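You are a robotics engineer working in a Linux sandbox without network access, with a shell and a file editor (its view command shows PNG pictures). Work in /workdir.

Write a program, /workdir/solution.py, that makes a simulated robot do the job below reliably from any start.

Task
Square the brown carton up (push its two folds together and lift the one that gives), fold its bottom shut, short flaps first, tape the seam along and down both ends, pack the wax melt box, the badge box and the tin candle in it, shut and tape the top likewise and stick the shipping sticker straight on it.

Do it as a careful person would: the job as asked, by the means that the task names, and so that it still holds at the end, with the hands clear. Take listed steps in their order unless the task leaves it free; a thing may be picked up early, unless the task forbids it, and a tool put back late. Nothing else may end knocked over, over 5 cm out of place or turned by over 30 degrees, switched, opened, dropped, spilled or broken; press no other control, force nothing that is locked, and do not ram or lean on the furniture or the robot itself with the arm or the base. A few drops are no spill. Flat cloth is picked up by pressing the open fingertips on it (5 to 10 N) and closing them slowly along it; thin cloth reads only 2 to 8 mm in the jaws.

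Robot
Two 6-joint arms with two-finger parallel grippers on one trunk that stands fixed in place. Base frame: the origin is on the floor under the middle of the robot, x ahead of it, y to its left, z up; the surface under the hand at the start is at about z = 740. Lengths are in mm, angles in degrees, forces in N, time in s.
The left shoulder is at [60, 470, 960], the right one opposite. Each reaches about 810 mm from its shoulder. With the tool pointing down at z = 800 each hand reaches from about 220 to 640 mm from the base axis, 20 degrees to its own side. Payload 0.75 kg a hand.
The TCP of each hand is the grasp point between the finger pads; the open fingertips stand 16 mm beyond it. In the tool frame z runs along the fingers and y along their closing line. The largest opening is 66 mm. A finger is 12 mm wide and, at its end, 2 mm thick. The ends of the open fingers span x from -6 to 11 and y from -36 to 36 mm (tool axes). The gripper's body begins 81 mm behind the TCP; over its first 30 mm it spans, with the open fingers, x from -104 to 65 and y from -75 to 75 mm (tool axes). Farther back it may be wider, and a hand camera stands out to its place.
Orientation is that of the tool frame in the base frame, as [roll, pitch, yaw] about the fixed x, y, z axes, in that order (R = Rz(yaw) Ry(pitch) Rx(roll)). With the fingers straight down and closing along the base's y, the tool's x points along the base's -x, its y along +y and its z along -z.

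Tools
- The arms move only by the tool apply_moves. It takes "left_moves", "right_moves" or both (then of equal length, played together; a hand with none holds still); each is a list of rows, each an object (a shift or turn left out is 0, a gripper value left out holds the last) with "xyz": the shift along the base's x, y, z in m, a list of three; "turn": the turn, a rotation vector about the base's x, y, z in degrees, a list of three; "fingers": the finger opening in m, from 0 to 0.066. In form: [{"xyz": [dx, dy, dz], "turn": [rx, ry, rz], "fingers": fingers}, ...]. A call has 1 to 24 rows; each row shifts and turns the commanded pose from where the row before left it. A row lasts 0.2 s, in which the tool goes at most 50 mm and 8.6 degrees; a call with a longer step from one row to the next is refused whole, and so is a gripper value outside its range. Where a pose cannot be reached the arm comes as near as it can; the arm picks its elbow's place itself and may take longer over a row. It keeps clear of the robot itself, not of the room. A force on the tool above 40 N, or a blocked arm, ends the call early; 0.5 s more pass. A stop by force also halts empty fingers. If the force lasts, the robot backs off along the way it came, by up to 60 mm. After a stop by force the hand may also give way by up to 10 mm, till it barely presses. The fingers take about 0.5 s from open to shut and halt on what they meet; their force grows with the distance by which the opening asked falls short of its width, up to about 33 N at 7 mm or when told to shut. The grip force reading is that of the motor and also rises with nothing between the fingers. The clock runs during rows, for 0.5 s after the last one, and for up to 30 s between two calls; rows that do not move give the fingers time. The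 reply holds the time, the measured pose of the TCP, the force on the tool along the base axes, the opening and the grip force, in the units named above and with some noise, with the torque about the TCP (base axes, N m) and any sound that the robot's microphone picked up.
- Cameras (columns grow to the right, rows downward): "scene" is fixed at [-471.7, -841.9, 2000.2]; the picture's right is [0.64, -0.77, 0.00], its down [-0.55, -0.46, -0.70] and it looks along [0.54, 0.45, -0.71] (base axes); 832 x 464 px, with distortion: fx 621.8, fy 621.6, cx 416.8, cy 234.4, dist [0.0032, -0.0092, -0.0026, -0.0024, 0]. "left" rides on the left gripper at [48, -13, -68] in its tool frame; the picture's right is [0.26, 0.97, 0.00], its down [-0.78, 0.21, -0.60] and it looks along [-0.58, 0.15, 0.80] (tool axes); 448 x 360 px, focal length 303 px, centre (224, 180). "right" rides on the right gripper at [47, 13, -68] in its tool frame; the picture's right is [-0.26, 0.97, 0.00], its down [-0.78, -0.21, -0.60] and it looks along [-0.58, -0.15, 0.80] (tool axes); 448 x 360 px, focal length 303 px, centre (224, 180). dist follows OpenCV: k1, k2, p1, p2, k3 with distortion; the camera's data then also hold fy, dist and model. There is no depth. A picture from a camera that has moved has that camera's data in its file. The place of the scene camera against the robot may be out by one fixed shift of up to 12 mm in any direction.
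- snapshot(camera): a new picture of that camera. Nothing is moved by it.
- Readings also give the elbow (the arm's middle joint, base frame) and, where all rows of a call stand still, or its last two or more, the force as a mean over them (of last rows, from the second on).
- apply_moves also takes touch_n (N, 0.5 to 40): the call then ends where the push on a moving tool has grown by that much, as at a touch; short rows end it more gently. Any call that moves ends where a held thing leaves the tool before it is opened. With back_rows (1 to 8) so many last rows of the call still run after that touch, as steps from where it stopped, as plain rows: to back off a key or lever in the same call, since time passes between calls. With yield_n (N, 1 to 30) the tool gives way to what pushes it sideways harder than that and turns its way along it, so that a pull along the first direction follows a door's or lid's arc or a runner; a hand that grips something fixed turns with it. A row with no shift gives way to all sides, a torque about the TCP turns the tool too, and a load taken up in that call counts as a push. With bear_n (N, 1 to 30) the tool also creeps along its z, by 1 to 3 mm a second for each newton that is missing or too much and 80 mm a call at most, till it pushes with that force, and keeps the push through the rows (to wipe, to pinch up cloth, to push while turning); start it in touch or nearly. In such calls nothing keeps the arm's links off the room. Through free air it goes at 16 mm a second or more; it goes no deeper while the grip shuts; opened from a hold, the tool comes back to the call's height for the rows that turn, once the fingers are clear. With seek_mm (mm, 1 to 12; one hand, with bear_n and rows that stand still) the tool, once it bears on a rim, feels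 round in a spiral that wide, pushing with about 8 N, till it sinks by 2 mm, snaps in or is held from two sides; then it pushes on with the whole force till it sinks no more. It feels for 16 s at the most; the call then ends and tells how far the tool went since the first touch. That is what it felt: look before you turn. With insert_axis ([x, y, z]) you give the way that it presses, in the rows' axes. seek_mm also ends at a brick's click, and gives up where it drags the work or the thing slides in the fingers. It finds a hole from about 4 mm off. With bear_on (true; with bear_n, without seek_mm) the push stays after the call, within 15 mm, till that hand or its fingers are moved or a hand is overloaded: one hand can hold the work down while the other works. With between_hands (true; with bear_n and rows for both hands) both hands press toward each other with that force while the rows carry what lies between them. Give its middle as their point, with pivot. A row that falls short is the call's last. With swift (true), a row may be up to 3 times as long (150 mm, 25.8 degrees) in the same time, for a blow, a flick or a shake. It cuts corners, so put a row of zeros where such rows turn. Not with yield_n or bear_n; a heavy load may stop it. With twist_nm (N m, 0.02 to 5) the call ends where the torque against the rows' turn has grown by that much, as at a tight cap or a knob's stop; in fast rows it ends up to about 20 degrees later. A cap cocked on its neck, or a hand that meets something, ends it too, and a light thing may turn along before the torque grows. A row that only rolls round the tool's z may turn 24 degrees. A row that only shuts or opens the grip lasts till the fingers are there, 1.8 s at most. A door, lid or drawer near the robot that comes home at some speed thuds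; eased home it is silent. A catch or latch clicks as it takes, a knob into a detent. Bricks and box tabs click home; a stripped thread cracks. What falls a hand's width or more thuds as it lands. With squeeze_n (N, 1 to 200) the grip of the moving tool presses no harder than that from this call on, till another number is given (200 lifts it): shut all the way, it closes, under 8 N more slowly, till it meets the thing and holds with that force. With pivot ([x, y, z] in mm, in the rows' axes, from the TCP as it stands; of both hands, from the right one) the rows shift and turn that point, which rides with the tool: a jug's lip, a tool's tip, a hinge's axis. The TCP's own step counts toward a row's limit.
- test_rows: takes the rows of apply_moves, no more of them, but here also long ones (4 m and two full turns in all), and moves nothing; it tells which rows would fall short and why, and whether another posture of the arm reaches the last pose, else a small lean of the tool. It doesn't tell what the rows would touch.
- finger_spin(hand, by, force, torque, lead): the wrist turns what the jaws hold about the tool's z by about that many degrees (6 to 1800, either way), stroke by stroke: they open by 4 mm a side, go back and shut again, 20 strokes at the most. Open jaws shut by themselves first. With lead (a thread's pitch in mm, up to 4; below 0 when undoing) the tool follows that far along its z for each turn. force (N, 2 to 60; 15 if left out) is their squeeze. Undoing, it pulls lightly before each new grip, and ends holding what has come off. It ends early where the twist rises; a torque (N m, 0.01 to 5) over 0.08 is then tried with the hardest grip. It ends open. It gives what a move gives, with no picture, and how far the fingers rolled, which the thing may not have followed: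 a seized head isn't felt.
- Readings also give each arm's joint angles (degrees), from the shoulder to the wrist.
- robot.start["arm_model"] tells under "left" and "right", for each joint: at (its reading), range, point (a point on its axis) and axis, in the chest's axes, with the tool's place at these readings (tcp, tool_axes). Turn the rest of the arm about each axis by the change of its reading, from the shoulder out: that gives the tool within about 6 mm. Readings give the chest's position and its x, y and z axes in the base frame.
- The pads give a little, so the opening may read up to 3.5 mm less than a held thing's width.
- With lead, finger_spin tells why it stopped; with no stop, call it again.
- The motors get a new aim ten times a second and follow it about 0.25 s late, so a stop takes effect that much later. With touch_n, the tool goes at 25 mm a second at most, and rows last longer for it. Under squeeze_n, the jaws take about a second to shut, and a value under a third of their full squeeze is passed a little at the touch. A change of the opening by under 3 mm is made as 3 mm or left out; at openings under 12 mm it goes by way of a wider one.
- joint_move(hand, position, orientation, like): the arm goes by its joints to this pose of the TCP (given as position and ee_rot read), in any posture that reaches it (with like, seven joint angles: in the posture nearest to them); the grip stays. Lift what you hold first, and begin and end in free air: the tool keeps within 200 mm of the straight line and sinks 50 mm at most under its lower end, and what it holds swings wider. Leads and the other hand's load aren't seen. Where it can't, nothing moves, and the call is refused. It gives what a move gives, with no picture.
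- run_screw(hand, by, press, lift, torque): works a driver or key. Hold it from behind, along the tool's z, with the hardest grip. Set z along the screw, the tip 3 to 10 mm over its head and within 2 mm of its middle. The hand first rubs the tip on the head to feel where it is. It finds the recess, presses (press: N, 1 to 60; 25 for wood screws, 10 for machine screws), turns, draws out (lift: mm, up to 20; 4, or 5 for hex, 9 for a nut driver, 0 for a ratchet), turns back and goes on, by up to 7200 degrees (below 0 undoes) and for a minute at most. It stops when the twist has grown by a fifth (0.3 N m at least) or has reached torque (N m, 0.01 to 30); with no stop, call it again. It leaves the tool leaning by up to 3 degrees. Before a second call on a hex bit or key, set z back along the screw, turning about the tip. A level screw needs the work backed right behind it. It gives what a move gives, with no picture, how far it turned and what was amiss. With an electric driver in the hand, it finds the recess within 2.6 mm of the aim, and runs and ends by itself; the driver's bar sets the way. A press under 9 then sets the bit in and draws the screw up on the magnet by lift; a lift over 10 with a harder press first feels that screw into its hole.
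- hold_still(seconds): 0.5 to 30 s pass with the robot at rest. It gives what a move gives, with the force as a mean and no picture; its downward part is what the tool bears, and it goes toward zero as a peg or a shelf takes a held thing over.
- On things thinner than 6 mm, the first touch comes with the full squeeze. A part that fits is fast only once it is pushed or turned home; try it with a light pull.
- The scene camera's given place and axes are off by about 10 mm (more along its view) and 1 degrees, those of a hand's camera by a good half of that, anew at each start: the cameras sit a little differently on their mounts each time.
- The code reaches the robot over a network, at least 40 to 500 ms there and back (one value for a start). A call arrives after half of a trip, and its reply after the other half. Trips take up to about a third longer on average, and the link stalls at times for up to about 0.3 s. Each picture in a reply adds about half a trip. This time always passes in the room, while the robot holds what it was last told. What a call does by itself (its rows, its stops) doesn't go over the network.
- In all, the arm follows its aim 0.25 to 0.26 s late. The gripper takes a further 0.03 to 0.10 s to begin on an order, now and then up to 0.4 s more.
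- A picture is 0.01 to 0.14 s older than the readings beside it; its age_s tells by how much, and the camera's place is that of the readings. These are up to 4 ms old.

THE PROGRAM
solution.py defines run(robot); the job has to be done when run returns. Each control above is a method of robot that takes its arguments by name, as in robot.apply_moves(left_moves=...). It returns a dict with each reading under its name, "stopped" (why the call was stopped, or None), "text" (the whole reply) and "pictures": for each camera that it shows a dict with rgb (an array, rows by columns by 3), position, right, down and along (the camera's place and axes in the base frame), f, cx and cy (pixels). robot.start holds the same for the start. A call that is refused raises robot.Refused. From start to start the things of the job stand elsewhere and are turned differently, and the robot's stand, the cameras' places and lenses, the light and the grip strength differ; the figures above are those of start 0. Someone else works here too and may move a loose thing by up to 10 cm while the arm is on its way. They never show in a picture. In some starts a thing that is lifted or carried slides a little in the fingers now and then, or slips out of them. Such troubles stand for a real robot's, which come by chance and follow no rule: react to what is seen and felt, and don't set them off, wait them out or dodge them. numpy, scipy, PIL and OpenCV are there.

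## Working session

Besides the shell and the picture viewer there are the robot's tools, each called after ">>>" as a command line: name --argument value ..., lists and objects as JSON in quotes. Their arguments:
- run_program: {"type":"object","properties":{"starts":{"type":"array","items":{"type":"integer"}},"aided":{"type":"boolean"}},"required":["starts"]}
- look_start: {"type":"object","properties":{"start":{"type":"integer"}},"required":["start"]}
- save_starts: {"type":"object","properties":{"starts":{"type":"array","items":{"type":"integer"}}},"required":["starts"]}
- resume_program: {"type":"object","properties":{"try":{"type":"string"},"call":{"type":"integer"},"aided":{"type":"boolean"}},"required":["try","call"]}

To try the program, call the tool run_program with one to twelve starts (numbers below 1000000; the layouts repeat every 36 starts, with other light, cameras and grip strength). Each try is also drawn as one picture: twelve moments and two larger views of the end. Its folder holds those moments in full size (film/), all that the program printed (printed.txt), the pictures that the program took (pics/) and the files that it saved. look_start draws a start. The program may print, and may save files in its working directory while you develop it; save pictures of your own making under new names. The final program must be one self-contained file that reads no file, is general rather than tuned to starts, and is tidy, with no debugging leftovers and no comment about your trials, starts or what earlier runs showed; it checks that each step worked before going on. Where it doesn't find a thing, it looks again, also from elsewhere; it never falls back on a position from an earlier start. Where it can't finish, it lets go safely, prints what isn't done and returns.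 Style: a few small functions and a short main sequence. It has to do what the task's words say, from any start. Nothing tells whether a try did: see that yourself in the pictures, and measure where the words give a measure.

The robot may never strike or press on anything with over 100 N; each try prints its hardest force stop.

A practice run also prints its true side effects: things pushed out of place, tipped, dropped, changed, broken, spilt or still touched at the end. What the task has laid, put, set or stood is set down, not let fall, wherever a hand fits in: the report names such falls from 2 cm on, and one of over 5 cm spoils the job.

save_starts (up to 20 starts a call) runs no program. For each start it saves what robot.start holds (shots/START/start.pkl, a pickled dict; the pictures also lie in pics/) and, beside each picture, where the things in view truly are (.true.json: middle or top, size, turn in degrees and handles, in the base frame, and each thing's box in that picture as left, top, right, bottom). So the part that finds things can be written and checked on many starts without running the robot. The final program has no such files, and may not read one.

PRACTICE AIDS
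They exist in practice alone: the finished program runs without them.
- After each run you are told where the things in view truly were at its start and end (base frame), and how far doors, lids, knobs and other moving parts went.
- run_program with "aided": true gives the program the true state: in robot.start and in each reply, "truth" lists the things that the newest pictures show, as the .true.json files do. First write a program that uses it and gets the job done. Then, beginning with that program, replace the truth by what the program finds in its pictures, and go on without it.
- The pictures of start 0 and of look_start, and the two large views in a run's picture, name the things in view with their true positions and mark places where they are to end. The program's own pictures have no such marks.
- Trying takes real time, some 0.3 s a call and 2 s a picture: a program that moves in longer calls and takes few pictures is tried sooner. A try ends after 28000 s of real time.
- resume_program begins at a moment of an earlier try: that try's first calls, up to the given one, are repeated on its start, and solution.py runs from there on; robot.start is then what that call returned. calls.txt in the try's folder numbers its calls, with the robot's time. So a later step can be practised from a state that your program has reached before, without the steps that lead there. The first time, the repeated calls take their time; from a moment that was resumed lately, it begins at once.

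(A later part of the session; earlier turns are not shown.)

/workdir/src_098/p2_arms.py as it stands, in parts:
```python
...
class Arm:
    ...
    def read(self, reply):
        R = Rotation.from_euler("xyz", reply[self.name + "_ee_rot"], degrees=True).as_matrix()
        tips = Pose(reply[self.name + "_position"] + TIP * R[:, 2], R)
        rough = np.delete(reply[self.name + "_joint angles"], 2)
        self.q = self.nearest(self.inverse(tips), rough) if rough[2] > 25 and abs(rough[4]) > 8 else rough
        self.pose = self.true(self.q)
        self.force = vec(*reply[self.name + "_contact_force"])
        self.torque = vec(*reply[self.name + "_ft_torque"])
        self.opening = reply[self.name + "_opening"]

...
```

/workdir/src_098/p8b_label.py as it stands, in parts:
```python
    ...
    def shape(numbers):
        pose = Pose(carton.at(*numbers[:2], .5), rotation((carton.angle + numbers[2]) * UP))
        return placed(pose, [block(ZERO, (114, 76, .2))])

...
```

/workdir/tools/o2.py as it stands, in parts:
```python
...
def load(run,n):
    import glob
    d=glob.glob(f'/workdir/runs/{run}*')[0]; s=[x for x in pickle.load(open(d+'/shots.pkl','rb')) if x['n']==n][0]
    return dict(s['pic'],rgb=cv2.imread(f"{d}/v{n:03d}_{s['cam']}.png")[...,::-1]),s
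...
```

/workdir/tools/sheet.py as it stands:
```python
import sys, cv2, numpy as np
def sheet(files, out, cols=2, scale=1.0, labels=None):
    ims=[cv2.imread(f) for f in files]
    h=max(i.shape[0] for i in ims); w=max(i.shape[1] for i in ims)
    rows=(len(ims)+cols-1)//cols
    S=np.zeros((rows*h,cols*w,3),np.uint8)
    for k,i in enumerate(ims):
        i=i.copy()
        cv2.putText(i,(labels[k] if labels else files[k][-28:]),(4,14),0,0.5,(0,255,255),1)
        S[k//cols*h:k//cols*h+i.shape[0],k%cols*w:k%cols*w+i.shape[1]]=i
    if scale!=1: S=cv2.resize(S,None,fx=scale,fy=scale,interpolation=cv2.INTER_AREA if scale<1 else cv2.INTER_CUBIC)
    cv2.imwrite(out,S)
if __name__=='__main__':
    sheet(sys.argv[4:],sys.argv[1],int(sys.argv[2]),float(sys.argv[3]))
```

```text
truly, at the start (base frame, mm): brown carton middle [414.0, -208.0, 742.0], turned -76.0 degrees; wax melt box middle [346.0, 176.0, 756.0], turned -127.0 degrees; brown carton inside top [371.0, -219.0, 818.0], turned -76.0 degrees; badge box middle [502.0, 0.0, 754.0], turned -100.0 degrees; tin candle middle [406.0, 11.0, 758.0], turned -114.0 degrees; shipping sticker middle [613.0, 98.0, 815.0], turned -113.0 degrees; brown carton back wall middle [451.0, -354.0, 751.0], turned to 178.0 degrees (shut 90.0, open 0.0); brown carton back top flap middle [537.0, -333.0, 751.0], turned to 0.0 degrees (shut 90.0, open 0.0); brown carton right wall middle [458.0, -383.0, 744.0], turned to 2.0 degrees (shut 90.0, open 0.0); brown carton back bottom flap middle [364.0, -375.0, 751.0], turned to 0.0 degrees (shut 90.0, open 0.0); brown carton right top flap middle [540.0, -363.0, 744.0], turned to -0.0 degrees (shut 90.0, open 0.0); brown carton right bottom flap middle [375.0, -404.0, 744.0], turned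 to -0.0 degrees (shut 90.0, open 0.0); brown carton left wall middle [407.0, -179.0, 748.0], turned to 2.0 degrees (shut 90.0, open 0.0); brown carton front top flap middle [501.0, -187.0, 742.0], turned to 0.0 degrees (shut 90.0, open 0.0); brown carton left top flap middle [490.0, -159.0, 748.0], turned to 0.0 degrees (shut 90.0, open 0.0); brown carton front bottom flap middle [328.0, -230.0, 742.0], turned to 0.0 degrees (shut 90.0, open 0.0)
truly, at the end (base frame, mm): brown carton middle [371.0, -185.0, 792.0], turned 179.0 degrees; shipping sticker middle [387.0, -79.0, 845.0], turned -91.0 degrees; red tape gun middle [558.0, -588.0, 769.0], turned -7.0 degrees; brown carton back top flap middle [370.0, -69.0, 843.0], turned to 90.3 degrees (shut 90.0, open 0.0); brown carton back wall middle [371.0, -31.0, 792.0], turned to 91.7 degrees (shut 90.0, open 0.0); brown carton right top flap middle [303.0, -105.0, 839.0], turned to 90.0 degrees (shut 90.0, open 0.0); brown carton left top flap middle [440.0, -110.0, 839.0], turned to 90.0 degrees (shut 90.0, open 0.0); brown carton front top flap middle [372.0, -146.0, 843.0], turned to 90.2 degrees (shut 90.0, open 0.0); brown carton right wall middle [264.0, -105.0, 792.0], turned to 88.3 degrees (shut 90.0, open 0.0); label feeder middle [637.0, 87.0, 777.0], turned -113.0 degrees; brown carton left wall middle [478.0, -110.0, 792.0], turned to 88.3 degrees (shut 90.0, open 0.0)
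truly, parts that move: brown carton back wall turns from 90 (shut) to 0 (open) degrees: 178 at the start, 46.1 to 178 on the way, 91.7 at the end; brown carton back top flap turns from 90 (shut) to 0 (open) degrees: 0 at the start, -65.8 to 90.3 on the way, 90.3 at the end; brown carton right wall turns from 90 (shut) to 0 (open) degrees: 2 at the start, 2 to 133.9 on the way, 88.3 at the end; brown carton back bottom flap turns from 90 (shut) to 0 (open) degrees: 0 at the start, -8.5 to 90.4 on the way, 90 at the end; brown carton right top flap turns from 90 (shut) to 0 (open) degrees: -0 at the start, -0 to 144.3 on the way, 90 at the end; brown carton right bottom flap turns from 90 (shut) to 0 (open) degrees: -0 at the start, -0 to 146.3 on the way, 89.7 at the end; brown carton left wall turns from 90 (shut) to 0 (open) degrees: 2 at the start, 2 to 133.9 on the way, 88.3 at the end; brown carton front top flap turns from 90 (shut) to 0 (open) degrees: 0 at the start, -71.3 to 90.3 on the way, 90.2 at the end
The carton is packed, taped and labelled.

start 1007: the program ran to its end; ended at 1292 s after 793 calls; force stops 0; side effects: none; picture: runs/098_start1007/film.png
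truly, at the start (base frame, mm): brown carton middle [439.0, -122.0, 742.0], turned -88.0 degrees; wax melt box middle [386.0, 310.0, 756.0], turned 173.0 degrees; brown carton inside top [394.0, -123.0, 818.0], turned -88.0 degrees; badge box middle [284.0, 103.0, 754.0], turned -28.0 degrees; tin candle middle [385.0, 139.0, 758.0], turned 115.0 degrees; shipping sticker middle [511.0, 114.0, 815.0], turned -111.0 degrees; brown carton left bottom flap middle [353.0, -94.0, 748.0], turned to 0.0 degrees (shut 90.0, open 0.0); brown carton front bottom flap middle [350.0, -124.0, 742.0], turned to 0.0 degrees (shut 90.0, open 0.0); brown carton left wall middle [438.0, -92.0, 748.0], turned to 2.0 degrees (shut 90.0, open 0.0); label feeder middle [536.0, 105.0, 777.0], turned -111.0 degrees; brown carton back bottom flap middle [354.0, -274.0, 751.0], turned to 0.0 degrees (shut 90.0, open 0.0); brown carton back wall middle [443.0, -271.0, 751.0], turned to 178.0 degrees (shut 90.0, open 0.0); brown carton left top flap middle [522.0, -89.0, 748.0], turned to 0.0 degrees (shut 90.0, open 0.0); brown carton right bottom flap middle [359.0, -304.0, 744.0], turned to -0.0 degrees (shut 90.0, open 0.0); brown carton front top flap middle [527.0, -119.0, 742.0], turned to 0.0 degrees (shut 90.0, open 0.0); brown carton right wall middle [444.0, -302.0, 744.0], turned to 2.0 degrees (shut 90.0, open 0.0)
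truly, at the end (base frame, mm): brown carton middle [373.0, -193.0, 792.0], turned 179.0 degrees; shipping sticker middle [385.0, -86.0, 845.0], turned -90.0 degrees; red tape gun middle [510.0, -457.0, 769.0], turned 24.0 degrees; brown carton front top flap middle [374.0, -155.0, 843.0], turned to 90.2 degrees (shut 90.0, open 0.0); brown carton left top flap middle [442.0, -119.0, 839.0], turned to 90.0 degrees (shut 90.0, open 0.0); brown carton back top flap middle [372.0, -77.0, 843.0], turned to 90.3 degrees (shut 90.0, open 0.0); brown carton back wall middle [373.0, -39.0, 792.0], turned to 91.8 degrees (shut 90.0, open 0.0); label feeder middle [536.0, 105.0, 777.0], turned -111.0 degrees; brown carton right top flap middle [304.0, -113.0, 839.0], turned to 90.0 degrees (shut 90.0, open 0.0); brown carton left wall middle [480.0, -119.0, 792.0], turned to 88.2 degrees (shut 90.0, open 0.0); brown carton right wall middle [266.0, -113.0, 792.0], turned to 88.2 degrees (shut 90.0, open 0.0)
truly, parts that move: brown carton left bottom flap turns from 90 (shut) to 0 (open) degrees: 0 at the start, 0 to 144.8 on the way, 89.7 at the end; brown carton front bottom flap turns from 90 (shut) to 0 (open) degrees: 0 at the start, 0 to 90.1 on the way, 90 at the end; brown carton left wall turns from 90 (shut) to 0 (open) degrees: 2 at the start, 2 to 133.2 on the way, 88.2 at the end; brown carton back bottom flap turns from 90 (shut) to 0 (open) degrees: 0 at the start, -10.6 to 90.3 on the way, 90 at the end; brown carton back wall turns from 90 (shut) to 0 (open) degrees: 178 at the start, 46.8 to 178 on the way, 91.8 at the end; brown carton left top flap turns from 90 (shut) to 0 (open) degrees: 0 at the start, 0 to 141.1 on the way, 90 at the end; brown carton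 right bottom flap turns from 90 (shut) to 0 (open) degrees: -0 at the start, -0 to 146.2 on the way, 89.7 at the end; brown carton front top flap turns from 90 (shut) to 0 (open) degrees: 0 at the start, -71.3 to 90.3 on the way, 90.2 at the end
The carton is packed, taped and labelled.

start 1008: the program ran to its end; ended at 1187 s after 760 calls; force stops 0; side effects: none; picture: runs/098_start1008/film.png
truly, at the start (base frame, mm): brown carton middle [358.0, -149.0, 742.0], turned -79.0 degrees; wax melt box middle [340.0, 203.0, 756.0], turned -85.0 degrees; brown carton inside top [314.0, -157.0, 818.0], turned -79.0 degrees; badge box middle [248.0, 177.0, 754.0], turned 1.0 degrees; tin candle middle [279.0, 95.0, 758.0], turned -152.0 degrees; shipping sticker middle [473.0, 146.0, 815.0], turned -103.0 degrees; label feeder middle [498.0, 141.0, 777.0], turned -103.0 degrees; brown carton left wall middle [352.0, -119.0, 748.0], turned to 2.0 degrees (shut 90.0, open 0.0); brown carton left top flap middle [435.0, -103.0, 748.0], turned to 0.0 degrees (shut 90.0, open 0.0); brown carton left bottom flap middle [268.0, -135.0, 748.0], turned to 0.0 degrees (shut 90.0, open 0.0); brown carton front bottom flap middle [270.0, -166.0, 742.0], turned to 0.0 degrees (shut 90.0, open 0.0); brown carton back bottom flap middle [299.0, -313.0, 751.0], turned to 0.0 degrees (shut 90.0, open 0.0); brown carton back wall middle [386.0, -296.0, 751.0], turned to 178.0 degrees (shut 90.0, open 0.0); brown carton front top flap middle [445.0, -131.0, 742.0], turned to 0.0 degrees (shut 90.0, open 0.0); brown carton right bottom flap middle [309.0, -342.0, 744.0], turned to -0.0 degrees (shut 90.0, open 0.0); brown carton right wall middle [392.0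, -325.0, 744.0], turned to 2.0 degrees (shut 90.0, open 0.0)
truly, at the end (base frame, mm): brown carton middle [371.0, -195.0, 792.0], turned 179.0 degrees; shipping sticker middle [387.0, -92.0, 845.0], turned -91.0 degrees; red tape gun middle [505.0, -491.0, 769.0], turned -9.0 degrees; label feeder middle [498.0, 141.0, 777.0], turned -103.0 degrees; brown carton front top flap middle [372.0, -156.0, 843.0], turned to 90.2 degrees (shut 90.0, open 0.0); brown carton back top flap middle [370.0, -79.0, 843.0], turned to 90.3 degrees (shut 90.0, open 0.0); brown carton back wall middle [371.0, -41.0, 792.0], turned to 91.7 degrees (shut 90.0, open 0.0); brown carton left top flap middle [440.0, -120.0, 839.0], turned to 90.0 degrees (shut 90.0, open 0.0); brown carton right top flap middle [302.0, -115.0, 839.0], turned to 90.0 degrees (shut 90.0, open 0.0); brown carton left wall middle [478.0, -120.0, 792.0], turned to 88.3 degrees (shut 90.0, open 0.0); brown carton right wall middle [264.0, -115.0, 792.0], turned to 88.3 degrees (shut 90.0, open 0.0)
truly, parts that move: brown carton left wall turns from 90 (shut) to 0 (open) degrees: 2 at the start, 2 to 133.5 on the way, 88.3 at the end; brown carton left top flap turns from 90 (shut) to 0 (open) degrees: 0 at the start, 0 to 141 on the way, 90 at the end; brown carton left bottom flap turns from 90 (shut) to 0 (open) degrees: 0 at the start, 0 to 145.5 on the way, 89.7 at the end; brown carton front bottom flap turns from 90 (shut) to 0 (open) degrees: 0 at the start, -3 to 90.2 on the way, 90 at the end; brown carton back bottom flap turns from 90 (shut) to 0 (open) degrees: 0 at the start, -5.4 to 90.3 on the way, 90 at the end; brown carton back wall turns from 90 (shut) to 0 (open) degrees: 178 at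 the start, 46.5 to 178 on the way, 91.7 at the end; brown carton front top flap turns from 90 (shut) to 0 (open) degrees: 0 at the start, -68.5 to 90.3 on the way, 90.2 at the end; brown carton right bottom flap turns from 90 (shut) to 0 (open) degrees: -0 at the start, -0 to 145.7 on the way, 89.7 at the end
The carton is packed, taped and labelled.

start 1009: the program ran to its end; ended at 1192 s after 739 calls; force stops 0; side effects: none; picture: runs/098_start1009/film.png
truly, at the start (base frame, mm): wax melt box middle [263.0, -47.0, 756.0], turned -89.0 degrees; brown carton inside top [434.0, -91.0, 818.0], turned -95.0 degrees; badge box middle [343.0, 236.0, 754.0], turned -71.0 degrees; tin candle middle [316.0, 120.0, 758.0], turned -171.0 degrees; shipping sticker middle [466.0, 189.0, 815.0], turned -69.0 degrees; brown carton front bottom flap middle [390.0, -87.0, 742.0], turned to 0.0 degrees (shut 90.0, open 0.0); brown carton left bottom flap middle [397.0, -58.0, 748.0], turned to 0.0 degrees (shut 90.0, open 0.0); brown carton back bottom flap middle [376.0, -237.0, 751.0], turned to 0.0 degrees (shut 90.0, open 0.0); brown carton right bottom flap middle [378.0, -267.0, 744.0], turned to -0.0 degrees (shut 90.0, open 0.0); brown carton left wall middle [481.0, -65.0, 748.0], turned to 2.0 degrees (shut 90.0, open 0.0); brown carton back wall middle [465.0, -245.0, 751.0], turned to 178.0 degrees (shut 90.0, open 0.0); brown carton right wall middle [462.0, -275.0, 744.0], turned to 2.0 degrees (shut 90.0, open 0.0); label feeder middle [490.0, 198.0, 777.0], turned -69.0 degrees; brown carton left top flap middle [566.0, -73.0, 748.0], turned to 0.0 degrees (shut 90.0, open 0.0); brown carton front top flap middle [567.0,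 -103.0, 742.0], turned to 0.0 degrees (shut 90.0, open 0.0); brown carton back top flap middle [553.0, -253.0, 751.0], turned to 0.0 degrees (shut 90.0, open 0.0)
truly, at the end (base frame, mm): brown carton middle [370.0, -186.0, 792.0], turned 179.0 degrees; shipping sticker middle [390.0, -80.0, 845.0], turned -91.0 degrees; red tape gun middle [549.0, -529.0, 769.0], turned -5.0 degrees; label feeder middle [490.0, 198.0, 777.0], turned -69.0 degrees; brown carton back top flap middle [369.0, -70.0, 843.0], turned to 90.3 degrees (shut 90.0, open 0.0); brown carton back wall middle [370.0, -32.0, 792.0], turned to 91.5 degrees (shut 90.0, open 0.0); brown carton front top flap middle [371.0, -148.0, 843.0], turned to 90.2 degrees (shut 90.0, open 0.0); brown carton right top flap middle [302.0, -107.0, 839.0], turned to 90.0 degrees (shut 90.0, open 0.0); brown carton left top flap middle [439.0, -111.0, 839.0], turned to 90.0 degrees (shut 90.0, open 0.0); brown carton right wall middle [263.0, -107.0, 792.0], turned to 88.5 degrees (shut 90.0, open 0.0); brown carton left wall middle [477.0, -111.0, 792.0], turned to 88.5 degrees (shut 90.0, open 0.0)
truly, parts that move: brown carton front bottom flap turns from 90 (shut) to 0 (open) degrees: 0 at the start, -0.7 to 90.3 on the way, 90 at the end; brown carton left bottom flap turns from 90 (shut) to 0 (open) degrees: 0 at the start, 0 to 145.1 on the way, 89.7 at the end; brown carton back bottom flap turns from 90 (shut) to 0 (open) degrees: 0 at the start, -12.9 to 90.3 on the way, 90 at the end; brown carton right bottom flap turns from 90 (shut) to 0 (open) degrees: -0 at the start, -0 to 145.9 on the way, 89.7 at the end; brown carton left wall turns from 90 (shut) to 0 (open) degrees: 2 at the start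, 2 to 134.4 on the way, 88.5 at the end; brown carton back wall turns from 90 (shut) to 0 (open) degrees: 178 at the start, 45.6 to 178 on the way, 91.5 at the end; brown carton right wall turns from 90 (shut) to 0 (open) degrees: 2 at the start, 2 to 134.4 on the way, 88.5 at the end; brown carton left top flap turns from 90 (shut) to 0 (open) degrees: 0 at the start, 0 to 140.3 on the way, 90 at the end
The carton is packed, taped and labelled.

start 1010: the program ran to its end; ended at 1194 s after 724 calls; force stops 0; side effects: none; picture: runs/098_start1010/film.png
truly, at the start (base frame, mm): brown carton middle [460.0, -90.0, 742.0], turned -90.0 degrees; wax melt box middle [347.0, 303.0, 756.0], turned -123.0 degrees; brown carton inside top [416.0, -90.0, 818.0], turned -90.0 degrees; badge box middle [337.0, 146.0, 754.0], turned 98.0 degrees; tin candle middle [447.0, 153.0, 758.0], turned -129.0 degrees; shipping sticker middle [539.0, 179.0, 815.0], turned -92.0 degrees; brown carton left bottom flap middle [375.0, -60.0, 748.0], turned to 0.0 degrees (shut 90.0, open 0.0); brown carton front bottom flap middle [371.0, -90.0, 742.0], turned to 0.0 degrees (shut 90.0, open 0.0); label feeder middle [565.0, 178.0, 777.0], turned -92.0 degrees; brown carton left wall middle [460.0, -60.0, 748.0], turned to 2.0 degrees (shut 90.0, open 0.0); brown carton back bottom flap middle [372.0, -240.0, 751.0], turned to 0.0 degrees (shut 90.0, open 0.0); brown carton right bottom flap middle [376.0, -270.0, 744.0], turned to -0.0 degrees (shut 90.0, open 0.0); brown carton back wall middle [461.0, -240.0, 751.0], turned to 178.0 degrees (shut 90.0, open 0.0); brown carton left top flap middle [545.0, -59.0, 748.0], turned to 0.0 degrees (shut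 90.0, open 0.0); brown carton right wall middle [461.0, -270.0, 744.0], turned to 2.0 degrees (shut 90.0, open 0.0); brown carton front top flap middle [549.0, -89.0, 742.0], turned to 0.0 degrees (shut 90.0, open 0.0)
truly, at the end (base frame, mm): brown carton middle [356.0, -168.0, 792.0], turned 178.0 degrees; shipping sticker middle [389.0, -70.0, 845.0], turned -92.0 degrees; red tape gun middle [484.0, -494.0, 769.0], turned 18.0 degrees; brown carton back top flap middle [358.0, -53.0, 843.0], turned to 90.3 degrees (shut 90.0, open 0.0); brown carton back wall middle [359.0, -14.0, 792.0], turned to 91.0 degrees (shut 90.0, open 0.0); brown carton front top flap middle [357.0, -130.0, 843.0], turned to 90.2 degrees (shut 90.0, open 0.0); label feeder middle [565.0, 178.0, 777.0], turned -92.0 degrees; brown carton right top flap middle [289.0, -88.0, 839.0], turned to 90.0 degrees (shut 90.0, open 0.0); brown carton left top flap middle [426.0, -94.0, 839.0], turned to 90.0 degrees (shut 90.0, open 0.0); brown carton right wall middle [251.0, -87.0, 792.0], turned to 89.0 degrees (shut 90.0, open 0.0); brown carton left wall middle [464.0, -95.0, 792.0], turned to 89.0 degrees (shut 90.0, open 0.0); brown carton front bottom flap middle [357.0, -130.0, 742.0], turned to 90.0 degrees (shut 90.0, open 0.0)
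truly, parts that move: brown carton left bottom flap turns from 90 (shut) to 0 (open) degrees: 0 at the start, 0 to 144.6 on the way, 89.7 at the end; brown carton front bottom flap turns from 90 (shut) to 0 (open) degrees: 0 at the start, -0.4 to 90.3 on the way, 90 at the end; brown carton left wall turns from 90 (shut) to 0 (open) degrees: 2 at the start, 2 to 134.7 on the way, 89 at the end; brown carton back bottom flap turns from 90 (shut) to 0 (open) degrees: 0 at the start, -13.3 to 90.3 on the way, 90 at the end; brown carton right bottom flap turns from 90 (shut) to 0 (open) degrees: -0 at the start, -0 to 146.2 on the way, 89.7 at the end; brown carton back wall turns from 90 (shut) to 0 (open) degrees: 178 at the start, 45.3 to 178 on the way, 91 at the end; brown carton left top flap turns from 90 (shut) to 0 (open) degrees: 0 at the start, 0 to 138.4 on the way, 90 at the end; brown carton right wall turns from 90 (shut) to 0 (open) degrees: 2 at the start, 2 to 134.7 on the way, 89 at the end
The carton is packed, taped and labelled.

start 1011: the program ran to its end; ended at 1488 s after 909 calls; force stops 0; side effects: none; picture: runs/098_start1011/film.png
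truly, at the start (base frame, mm): brown carton middle [343.0, -178.0, 742.0], turned -91.0 degrees; wax melt box middle [413.0, -15.0, 756.0], turned -174.0 degrees; brown carton inside top [299.0, -178.0, 818.0], turned -91.0 degrees; badge box middle [245.0, 126.0, 754.0], turned 93.0 degrees; tin candle middle [282.0, -3.0, 758.0], turned -97.0 degrees; shipping sticker middle [327.0, 218.0, 815.0], turned -94.0 degrees; brown carton back wall middle [342.0, -328.0, 751.0], turned to 178.0 degrees (shut 90.0, open 0.0); brown carton back top flap middle [431.0, -329.0, 751.0], turned to 0.0 degrees (shut 90.0, open 0.0); brown carton back bottom flap middle [253.0, -327.0, 751.0], turned to 0.0 degrees (shut 90.0, open 0.0); brown carton front top flap middle [432.0, -179.0, 742.0], turned to 0.0 degrees (shut 90.0, open 0.0); brown carton left wall middle [344.0, -148.0, 748.0], turned to 2.0 degrees (shut 90.0, open 0.0); brown carton left top flap middle [429.0, -149.0, 748.0], turned to 0.0 degrees (shut 90.0, open 0.0); brown carton front bottom flap middle [254.0, -177.0, 742.0], turned to 0.0 degrees (shut 90.0, open 0.0); brown carton left bottom flap middle [259.0, -147.0, 748.0], turned to 0.0 degrees (shut 90.0, open 0.0); label feeder middle [353.0, 216.0, 777.0], turned -94.0 degrees; leaflet middle [637.0, -120.0, 873.0], turned -100.0 degrees
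truly, at the end (base frame, mm): brown carton middle [377.0, -193.0, 792.0], turned 178.0 degrees; shipping sticker middle [388.0, -91.0, 845.0], turned -92.0 degrees; label feeder middle [353.0, 216.0, 777.0], turned -94.0 degrees; red tape gun middle [467.0, -558.0, 769.0], turned -9.0 degrees; brown carton back top flap middle [377.0, -77.0, 843.0], turned to 90.3 degrees (shut 90.0, open 0.0); brown carton back wall middle [378.0, -39.0, 792.0], turned to 91.6 degrees (shut 90.0, open 0.0); brown carton front top flap middle [378.0, -154.0, 843.0], turned to 90.1 degrees (shut 90.0, open 0.0); brown carton right top flap middle [309.0, -113.0, 839.0], turned to 90.0 degrees (shut 90.0, open 0.0); brown carton left top flap middle [446.0, -119.0, 839.0], turned to 90.0 degrees (shut 90.0, open 0.0); brown carton right wall middle [271.0, -112.0, 792.0], turned to 88.4 degrees (shut 90.0, open 0.0); brown carton left wall middle [484.0, -119.0, 792.0], turned to 88.4 degrees (shut 90.0, open 0.0)
truly, parts that move: brown carton back wall turns from 90 (shut) to 0 (open) degrees: 178 at the start, 46.5 to 178 on the way, 91.6 at the end; brown carton back top flap turns from 90 (shut) to 0 (open) degrees: 0 at the start, -65.8 to 90.3 on the way, 90.3 at the end; brown carton back bottom flap turns from 90 (shut) to 0 (open) degrees: 0 at the start, -7.4 to 90.3 on the way, 90 at the end; brown carton front top flap turns from 90 (shut) to 0 (open) degrees: 0 at the start, -68.1 to 90.3 on the way, 90.1 at the end; brown carton left wall turns from 90 (shut) to 0 (open) degrees: 2 at the start, 2 to 133.5 on the way, 88.4 at the end; brown carton left top flap turns from 90 (shut) to 0 (open) degrees: 0 at the start, 0 to 141 on the way, 90 at the end; brown carton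 front bottom flap turns from 90 (shut) to 0 (open) degrees: 0 at the start, 0 to 90.3 on the way, 90 at the end; brown carton left bottom flap turns from 90 (shut) to 0 (open) degrees: 0 at the start, 0 to 144.4 on the way, 89.7 at the end
The carton is packed, taped and labelled.
```

```bash
cd /workdir && ls runs/098_start1003 | head; for s in 1000 1001 1002 1003 1004 1005 1006 1007 1008 1009 1010 1011; do echo $s $(wc -l < runs/098_start$s/calls.txt) $(ls runs/098_start$s/pics | wc -l) "$(tail -1 runs/098_start$s/printed.txt | cut -c1-60)"; done; head -5 runs/098_start1003/calls.txt | cut -c1-250; cmp solution.py <(cat src/p*.py) && echo same
```

```text
calls.txt
film
film.png
pics
printed.txt
solution.py
1000 711 336 The carton is packed, taped and labelled.
1001 2114 1510 The carton is packed, taped and labelled.
1002 789 374 The carton is packed, taped and labelled.
1003 1071 508 Stopped, as a move was stopped: stopped in row 4 (right hand
1004 911 388 The carton is packed, taped and labelled.
1005 712 330 The carton is packed, taped and labelled.
1006 808 376 The carton is packed, taped and labelled.
1007 793 382 The carton is packed, taped and labelled.
1008 760 370 The carton is packed, taped and labelled.
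1009 739 354 The carton is packed, taped and labelled.
1010 723 340 The carton is packed, taped and labelled.
1011 909 406 The carton is packed, taped and labelled.
1 0.1 s snapshot
2 3.9 s joint_move
3 4.1 s snapshot
4 7.0 s joint_move
5 7.2 s snapshot
same
```

View /workdir/runs/098_start1003/film.png

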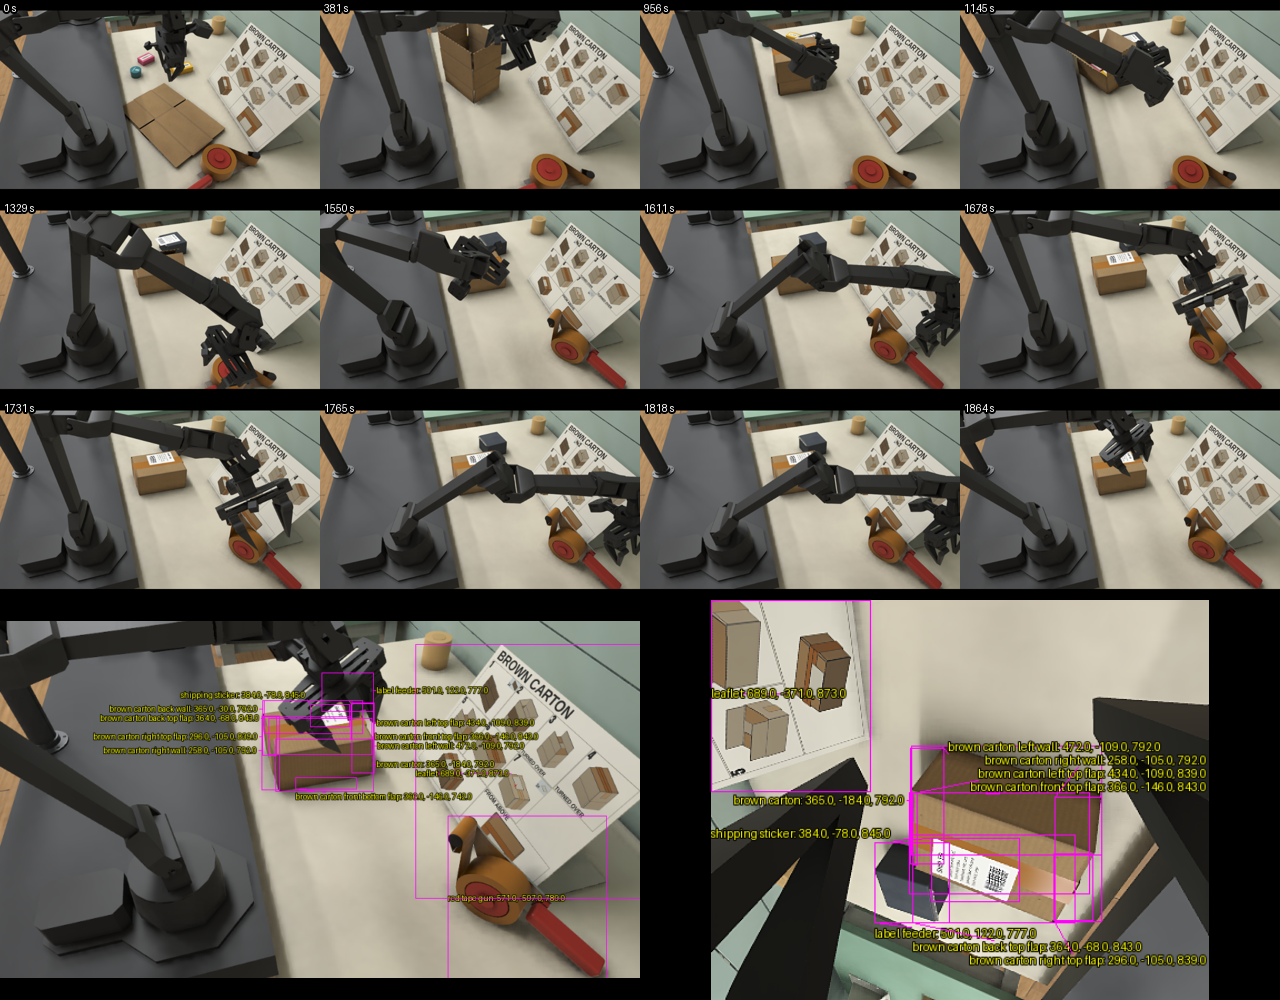

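```bash
cd /workdir && ls runs/098_start1000/film; ls runs/098_start1000/pics | tail -12; cat tools/show.py | head -30; python3 - <<'EOF'
import collections
L=[l.split() for l in open('runs/098_start1001/calls.txt')]
# per-100 s histogram of call kinds
h=collections.OrderedDict()
for l in L:
    try: t=float(l[1])
    except: continue
    k=int(t//150)*150
    h.setdefault(k,collections.Counter())[l[3][:5]]+=1; h[k]['n']=int(l[0])
for k,c in h.items(): print(k,dict(c))
EOF
```

```text
00_0s.png
01_95s.png
02_234s.png
03_406s.png
04_548s.png
05_695s.png
06_781s.png
07_865s.png
08_943s.png
09_1036s.png
10_1194s.png
11_1222s.png
734_right.json
734_right.png
735_scene.json
735_scene.png
738_right.json
738_right.png
739_scene.json
739_scene.png
748_right.json
748_right.png
749_scene.json
749_scene.png
import sys,glob,os
sys.path.insert(0,'/workdir/tools')
from sheet import sheet
import cv2,numpy as np
# usage: show.py [run|-] cols width n n n ...   (n: picture numbers; 'all', 'scene', 'left', 'right')
run=sorted(glob.glob('/workdir/runs/*'))[-1] if sys.argv[1]=='-' else sorted(glob.glob(f'/workdir/runs/{sys.argv[1]}*'))[0]
cols=int(sys.argv[2]); W=int(sys.argv[3]); fs=sorted(glob.glob(run+'/v*_*.png')); sel=[]
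for a in sys.argv[4:]:
    if a=='all': sel+=[f for f in fs if '/000_' not in f]
    elif a=='film': sel+=sorted(glob.glob(run+'/film/*.png'))
    elif a in('scene','left','right'): sel+=[f for f in fs if a in os.path.basename(f) and '/000_' not in f]
    elif '-' in a:
        lo,hi=a.rstrip('slr').split('-'); c=a[-1] if a[-1] in 'slr' else ''
        sel+=[f for f in fs if int(lo)<=int(os.path.basename(f).split('_')[0][1:])<=int(hi) and os.path.basename(f).split('_')[1].startswith(c)]
    else: sel+=[f for f in fs if int(os.path.basename(f).split('_')[0][1:])==int(a)]
ims=[]
for f in sel:
    i=cv2.imread(f); h=int(W*(0.56 if all('scene' in g or 'film' in g for g in sel) else 0.8)); k=min(W/i.shape[1],h/i.shape[0])
    i=cv2.resize(i,None,fx=k,fy=k,interpolation=cv2.INTER_AREA if k<1 else cv2.INTER_CUBIC)
    o=np.zeros((h,W,3),np.uint8); o[:min(h,i.shape[0]),:min(W,i.shape[1])]=i[:h,:W]
    cv2.putText(o,os.path.basename(f)[:-4],(3,14),0,0.5,(0,255,255),1); ims.append(o)
while len(ims)%cols: ims.append(ims[0]*0)
cv2.imwrite('/workdir/view/a.png',np.vstack([np.hstack(ims[i:i+cols]) for i in range(0,len(ims),cols)]))
0 {'snaps': 39, 'n': 105, 'joint': 28, 'apply': 36, 'hold_': 2}
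150 {'joint': 14, 'n': 226, 'snaps': 24, 'apply': 83}
300 {'apply': 48, 'n': 308, 'hold_': 2, 'joint': 13, 'snaps': 19}
450 {'joint': 22, 'n': 399, 'apply': 34, 'snaps': 33, 'hold_': 2}
600 {'joint': 37, 'n': 504, 'snaps': 51, 'apply': 17}
750 {'snaps': 50, 'n': 613, 'joint': 35, 'apply': 24}
900 {'apply': 48, 'n': 726, 'snaps': 42, 'joint': 23}
1050 {'apply': 12, 'n': 833, 'joint': 40, 'snaps': 55}
1200 {'joint': 36, 'n': 934, 'snaps': 48, 'apply': 17}
1350 {'snaps': 37, 'n': 1043, 'joint': 22, 'apply': 50}
1500 {'joint': 33, 'n': 1163, 'snaps': 54, 'apply': 33}
1650 {'joint': 29, 'n': 1283, 'apply': 44, 'snaps': 47}
1800 {'snaps': 56, 'n': 1409, 'joint': 33, 'apply': 37}
1950 {'joint': 34, 'n': 1518, 'apply': 26, 'snaps': 49}
2100 {'apply': 22, 'n': 1611, 'joint': 29, 'snaps': 42}
2250 {'apply': 77, 'n': 1700, 'joint': 5, 'snaps': 6, 'hold_': 1}
2400 {'joint': 17, 'n': 1791, 'snaps': 27, 'apply': 45, 'hold_': 2}
2550 {'apply': 52, 'n': 1896, 'joint': 21, 'snaps': 32}
2700 {'apply': 45, 'n': 1976, 'hold_': 2, 'joint': 13, 'snaps': 20}
2850 {'apply': 75, 'n': 2065, 'hold_': 1, 'joint': 6, 'snaps': 7}
3000 {'joint': 8, 'n': 2114, 'apply': 27, 'snaps': 14}
```

View /workdir/runs/098_start1001/film.png

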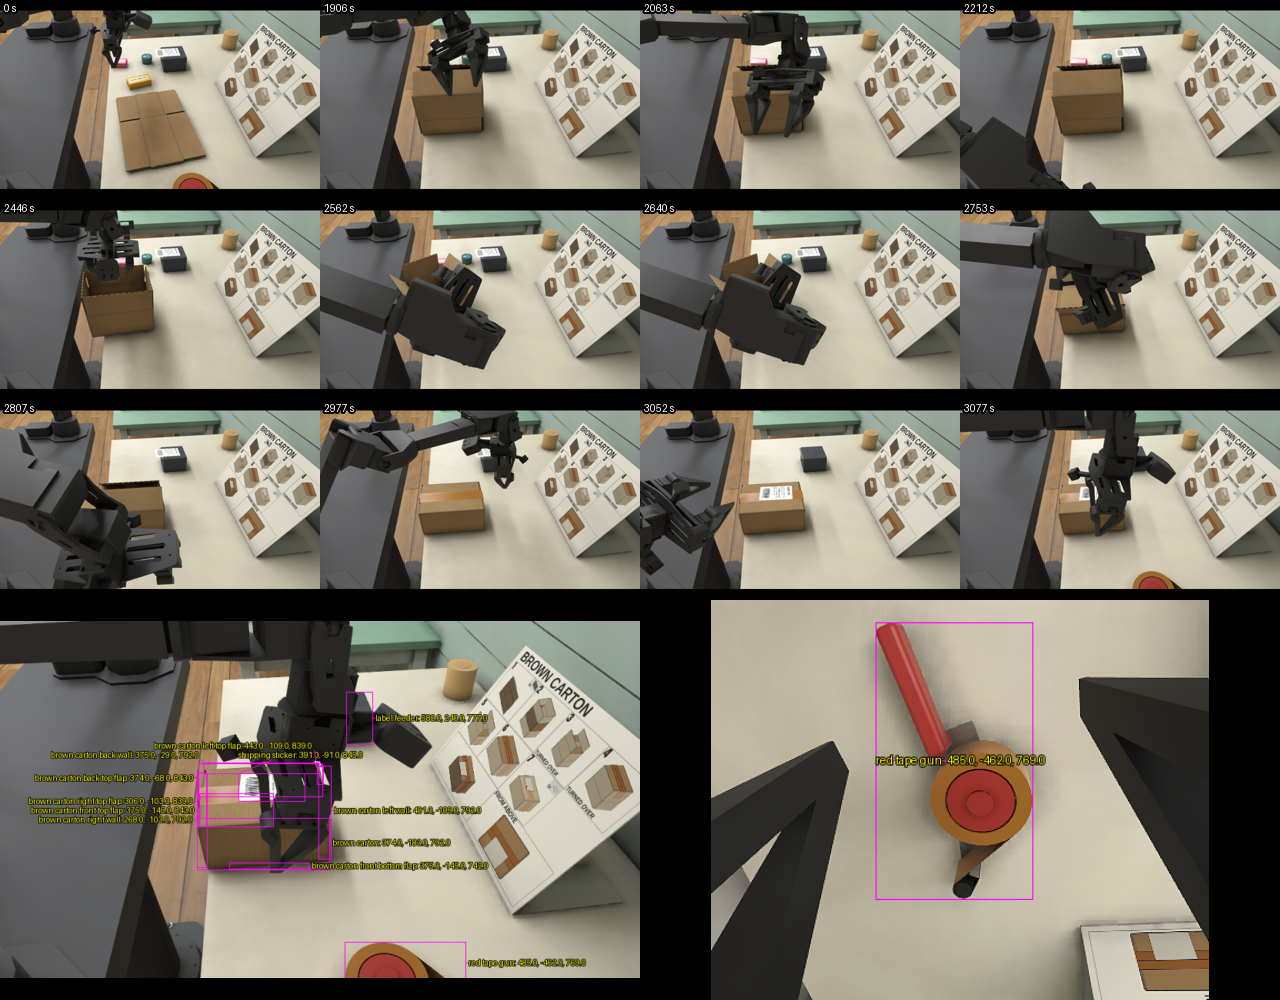

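```bash
cd /workdir && cat > tools/pics.py <<'EOF'
import sys,glob,os,cv2,numpy as np
# usage: pics.py RUNDIR cols W cams lo hi [stride]   (picture numbers in pics/)
run=sorted(glob.glob(f'/workdir/runs/{sys.argv[1]}*'))[0]; cols=int(sys.argv[2]); W=int(sys.argv[3]); cams=sys.argv[4]; lo,hi=int(sys.argv[5]),int(sys.argv[6]); st=int(sys.argv[7]) if len(sys.argv)>7 else 1
num=lambda f:int(os.path.basename(f).split('_')[0])
fs=sorted(glob.glob(run+'/pics/*.png'),key=num); sel=[f for f in fs if lo<=num(f)<=hi and os.path.basename(f).split('_')[1][0] in cams][::st]
ims=[]
for f in sel:
    i=cv2.imread(f); h=int(W*(0.56 if cams=='s' else 0.8)); k=min(W/i.shape[1],h/i.shape[0])
    i=cv2.resize(i,None,fx=k,fy=k,interpolation=cv2.INTER_AREA if k<1 else cv2.INTER_CUBIC)
    o=np.zeros((h,W,3),np.uint8); o[:min(h,i.shape[0]),:min(W,i.shape[1])]=i[:h,:W]
    cv2.putText(o,os.path.basename(f)[:-4],(3,14),0,0.5,(0,255,255),1); ims.append(o)
while len(ims)%cols: ims.append(ims[0]*0)
cv2.imwrite('/workdir/view/a.png',np.vstack([np.hstack(ims[i:i+cols]) for i in range(0,len(ims),cols)])); print(len(sel))
EOF
ls runs/098_start1001/pics | grep png | sort -n | sed -n '95,135p' | tr '\n' ' '; echo; sed -n '300,420p' runs/098_start1001/calls.txt | awk '{printf "%s:%s:%s ",$1,int($2),substr($4,1,1)}'; python3 tools/pics.py 098_start1001 7 220 r 300 760 2
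```

```text
370_scene.png 389_right.png 390_scene.png 392_right.png 393_scene.png 395_left.png 397_left.png 399_right.png 401_right.png 402_scene.png 404_left.png 406_left.png 408_right.png 410_right.png 411_scene.png 413_right.png 414_scene.png 420_right.png 421_scene.png 423_right.png 424_scene.png 426_left.png 428_left.png 430_right.png 432_right.png 433_scene.png 435_left.png 437_left.png 439_right.png 441_right.png 442_scene.png 444_left.png 446_left.png 448_right.png 450_right.png 451_scene.png 453_left.png 455_left.png 457_right.png 459_right.png 460_scene.png 
300:439:a 301:440:a 302:442:a 303:444:j 304:444:s 305:446:j 306:446:s 307:446:s 308:449:j 309:452:j 310:454:a 311:454:s 312:454:s 313:454:s 314:457:a 315:458:a 316:459:a 317:460:a 318:462:a 319:463:a 320:464:a 321:465:a 322:466:a 323:467:a 324:468:a 325:469:a 326:485:h 327:489:a 328:492:a 329:494:j 330:494:s 331:496:j 332:496:s 333:496:s 334:499:j 335:500:s 336:500:s 337:502:j 338:504:a 339:504:s 340:504:s 341:506:a 342:509:a 343:511:a 344:516:a 345:522:a 346:523:a 347:525:a 348:525:a 349:528:h 350:529:a 351:531:a 352:533:a 353:534:a 354:535:a 355:535:a 356:536:a 357:539:j 358:539:s 359:539:s 360:542:j 361:542:s 362:542:s 363:546:j 364:547:s 365:548:j 366:549:s 367:550:j 368:550:s 369:552:j 370:552:s 371:553:s 372:557:j 373:557:s 374:559:j 375:559:s 376:561:j 377:561:s 378:563:j 379:563:s 380:563:s 381:566:j 382:566:s 383:566:s 384:569:j 385:571:a 386:584:a 387:587:a 388:588:j 389:588:s 390:588:s 391:591:j 392:592:s 393:592:s 394:595:j 395:595:s 396:597:j 397:597:s 398:598:j 399:599:s 400:600:j 401:600:s 402:601:s 403:605:j 404:605:s 405:607:j 406:607:s 407:609:j 408:609:s 409:611:j 410:611:s 411:611:s 412:614:j 413:615:s 414:616:j 415:616:s 416:618:j 417:618:s 418:620:j 419:620:s 420:621:s 41
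```

View /workdir/view/a.png

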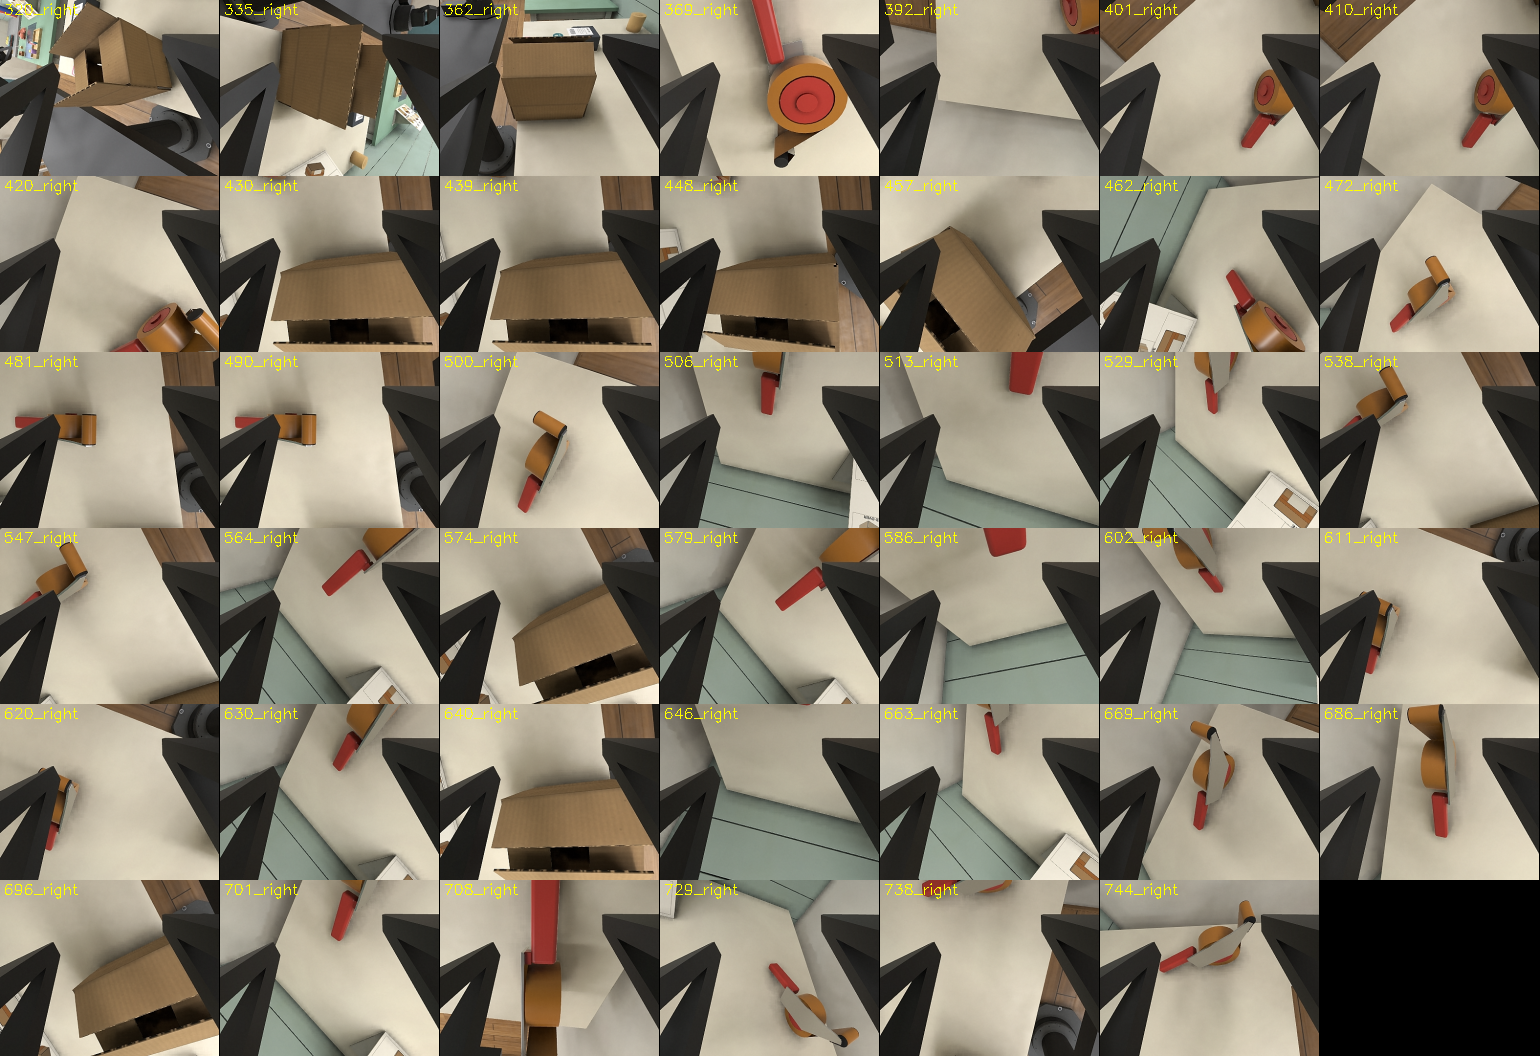

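```bash
cd /workdir && cat runs/098_start1000/pics/748_right.json | tr -d '\n ' | cut -c1-400; echo; cat > tools/proof.py <<'EOF'
import sys,glob,os,json,cv2,numpy as np
# usage: proof.py RUN start start ...  -> one row per start: bottom near end, far end, goods, top near end, far end, sticker
num=lambda f:int(os.path.basename(f).split('_')[0])
rows=[]; W,H=250,200
def crop(f,P,size):
    j=json.load(open(f[:-4]+'.json')); i=cv2.imread(f)
    d=np.array(P)-j['position']; z=d@j['along']; u=j['cx']+j['f']*(d@j['right'])/z; v=j['cy']+j['f']*(d@j['down'])/z
    k=W/(size*j['f']/z); M=np.array([[k,0,W/2-k*u],[0,k,H/2-k*v]])
    o=cv2.warpAffine(i,M,(W,H),flags=cv2.INTER_CUBIC); cv2.putText(o,os.path.basename(f)[:-4],(3,H-5),0,0.4,(0,255,255),1); return o
for s in sys.argv[2:]:
    run=f'/workdir/runs/{sys.argv[1]}_start{s}'; fs=sorted(glob.glob(run+'/pics/*.png'),key=num)
    J=[(f,json.load(open(f[:-4]+'.json'))) for f in fs]
    near=[(f,j) for f,j in J if 'left' in f and j['position'][0]<190 and j['position'][1]<40]
    far=[(f,j) for f,j in J if 'right' in f and j['position'][0]>540 and j['along'][0]<-.2]
    inside=[f for f,j in J if 'left' in f and j['along'][2]<-.95 and j['position'][1]<-20 and 1060<j['position'][2]<1105 and j['position'][0]<350]
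    hi=lambda L:[f for f,j in L if j['position'][2]>1040]; lo=lambda L:[f for f,j in L if j['position'][2]<=1040]
    left=[f for f,j in J if 'left' in f]
    cells=[(hi(near),(330,-110,900),330),(hi(far),(410,-110,900),330),(inside,(312,-65,780),250),(lo(near),(330,-110,825),330),(lo(far),(410,-110,825),330),(left,(372,-108,845),300)]
    if True:
        # the last left picture that looks at the carton from its home side
        c=[f for f,j in J if 'left' in f and abs(j['position'][1]-260)<25 and j['along'][1]<-.5]; cells[-1]=(c,(372,-108,835),300)
    row=[crop(L[-1],P,z) if L else np.zeros((H,W,3),np.uint8) for L,P,z in cells]
    cv2.putText(row[0],s,(3,18),0,0.6,(0,0,255),2); rows.append(np.hstack(row))
cv2.imwrite('/workdir/view/a.png',np.vstack(rows))
EOF
python3 tools/proof.py 098 1000 1001 1002 1003 1004 1005 && cp view/a.png view/b.png && python3 tools/proof.py 098 1006 1007 1008 1009 1010 1011
```

```text
{"position":[374.1,-391.1,1110.4],"right":[-0.1141,0.9867,0.1158],"down":[0.9053,0.0551,0.4213],"along":[0.4093,0.153,-0.8995],"f":302.9,"cx":224.0,"cy":180.0,"age_s":0.029}
```

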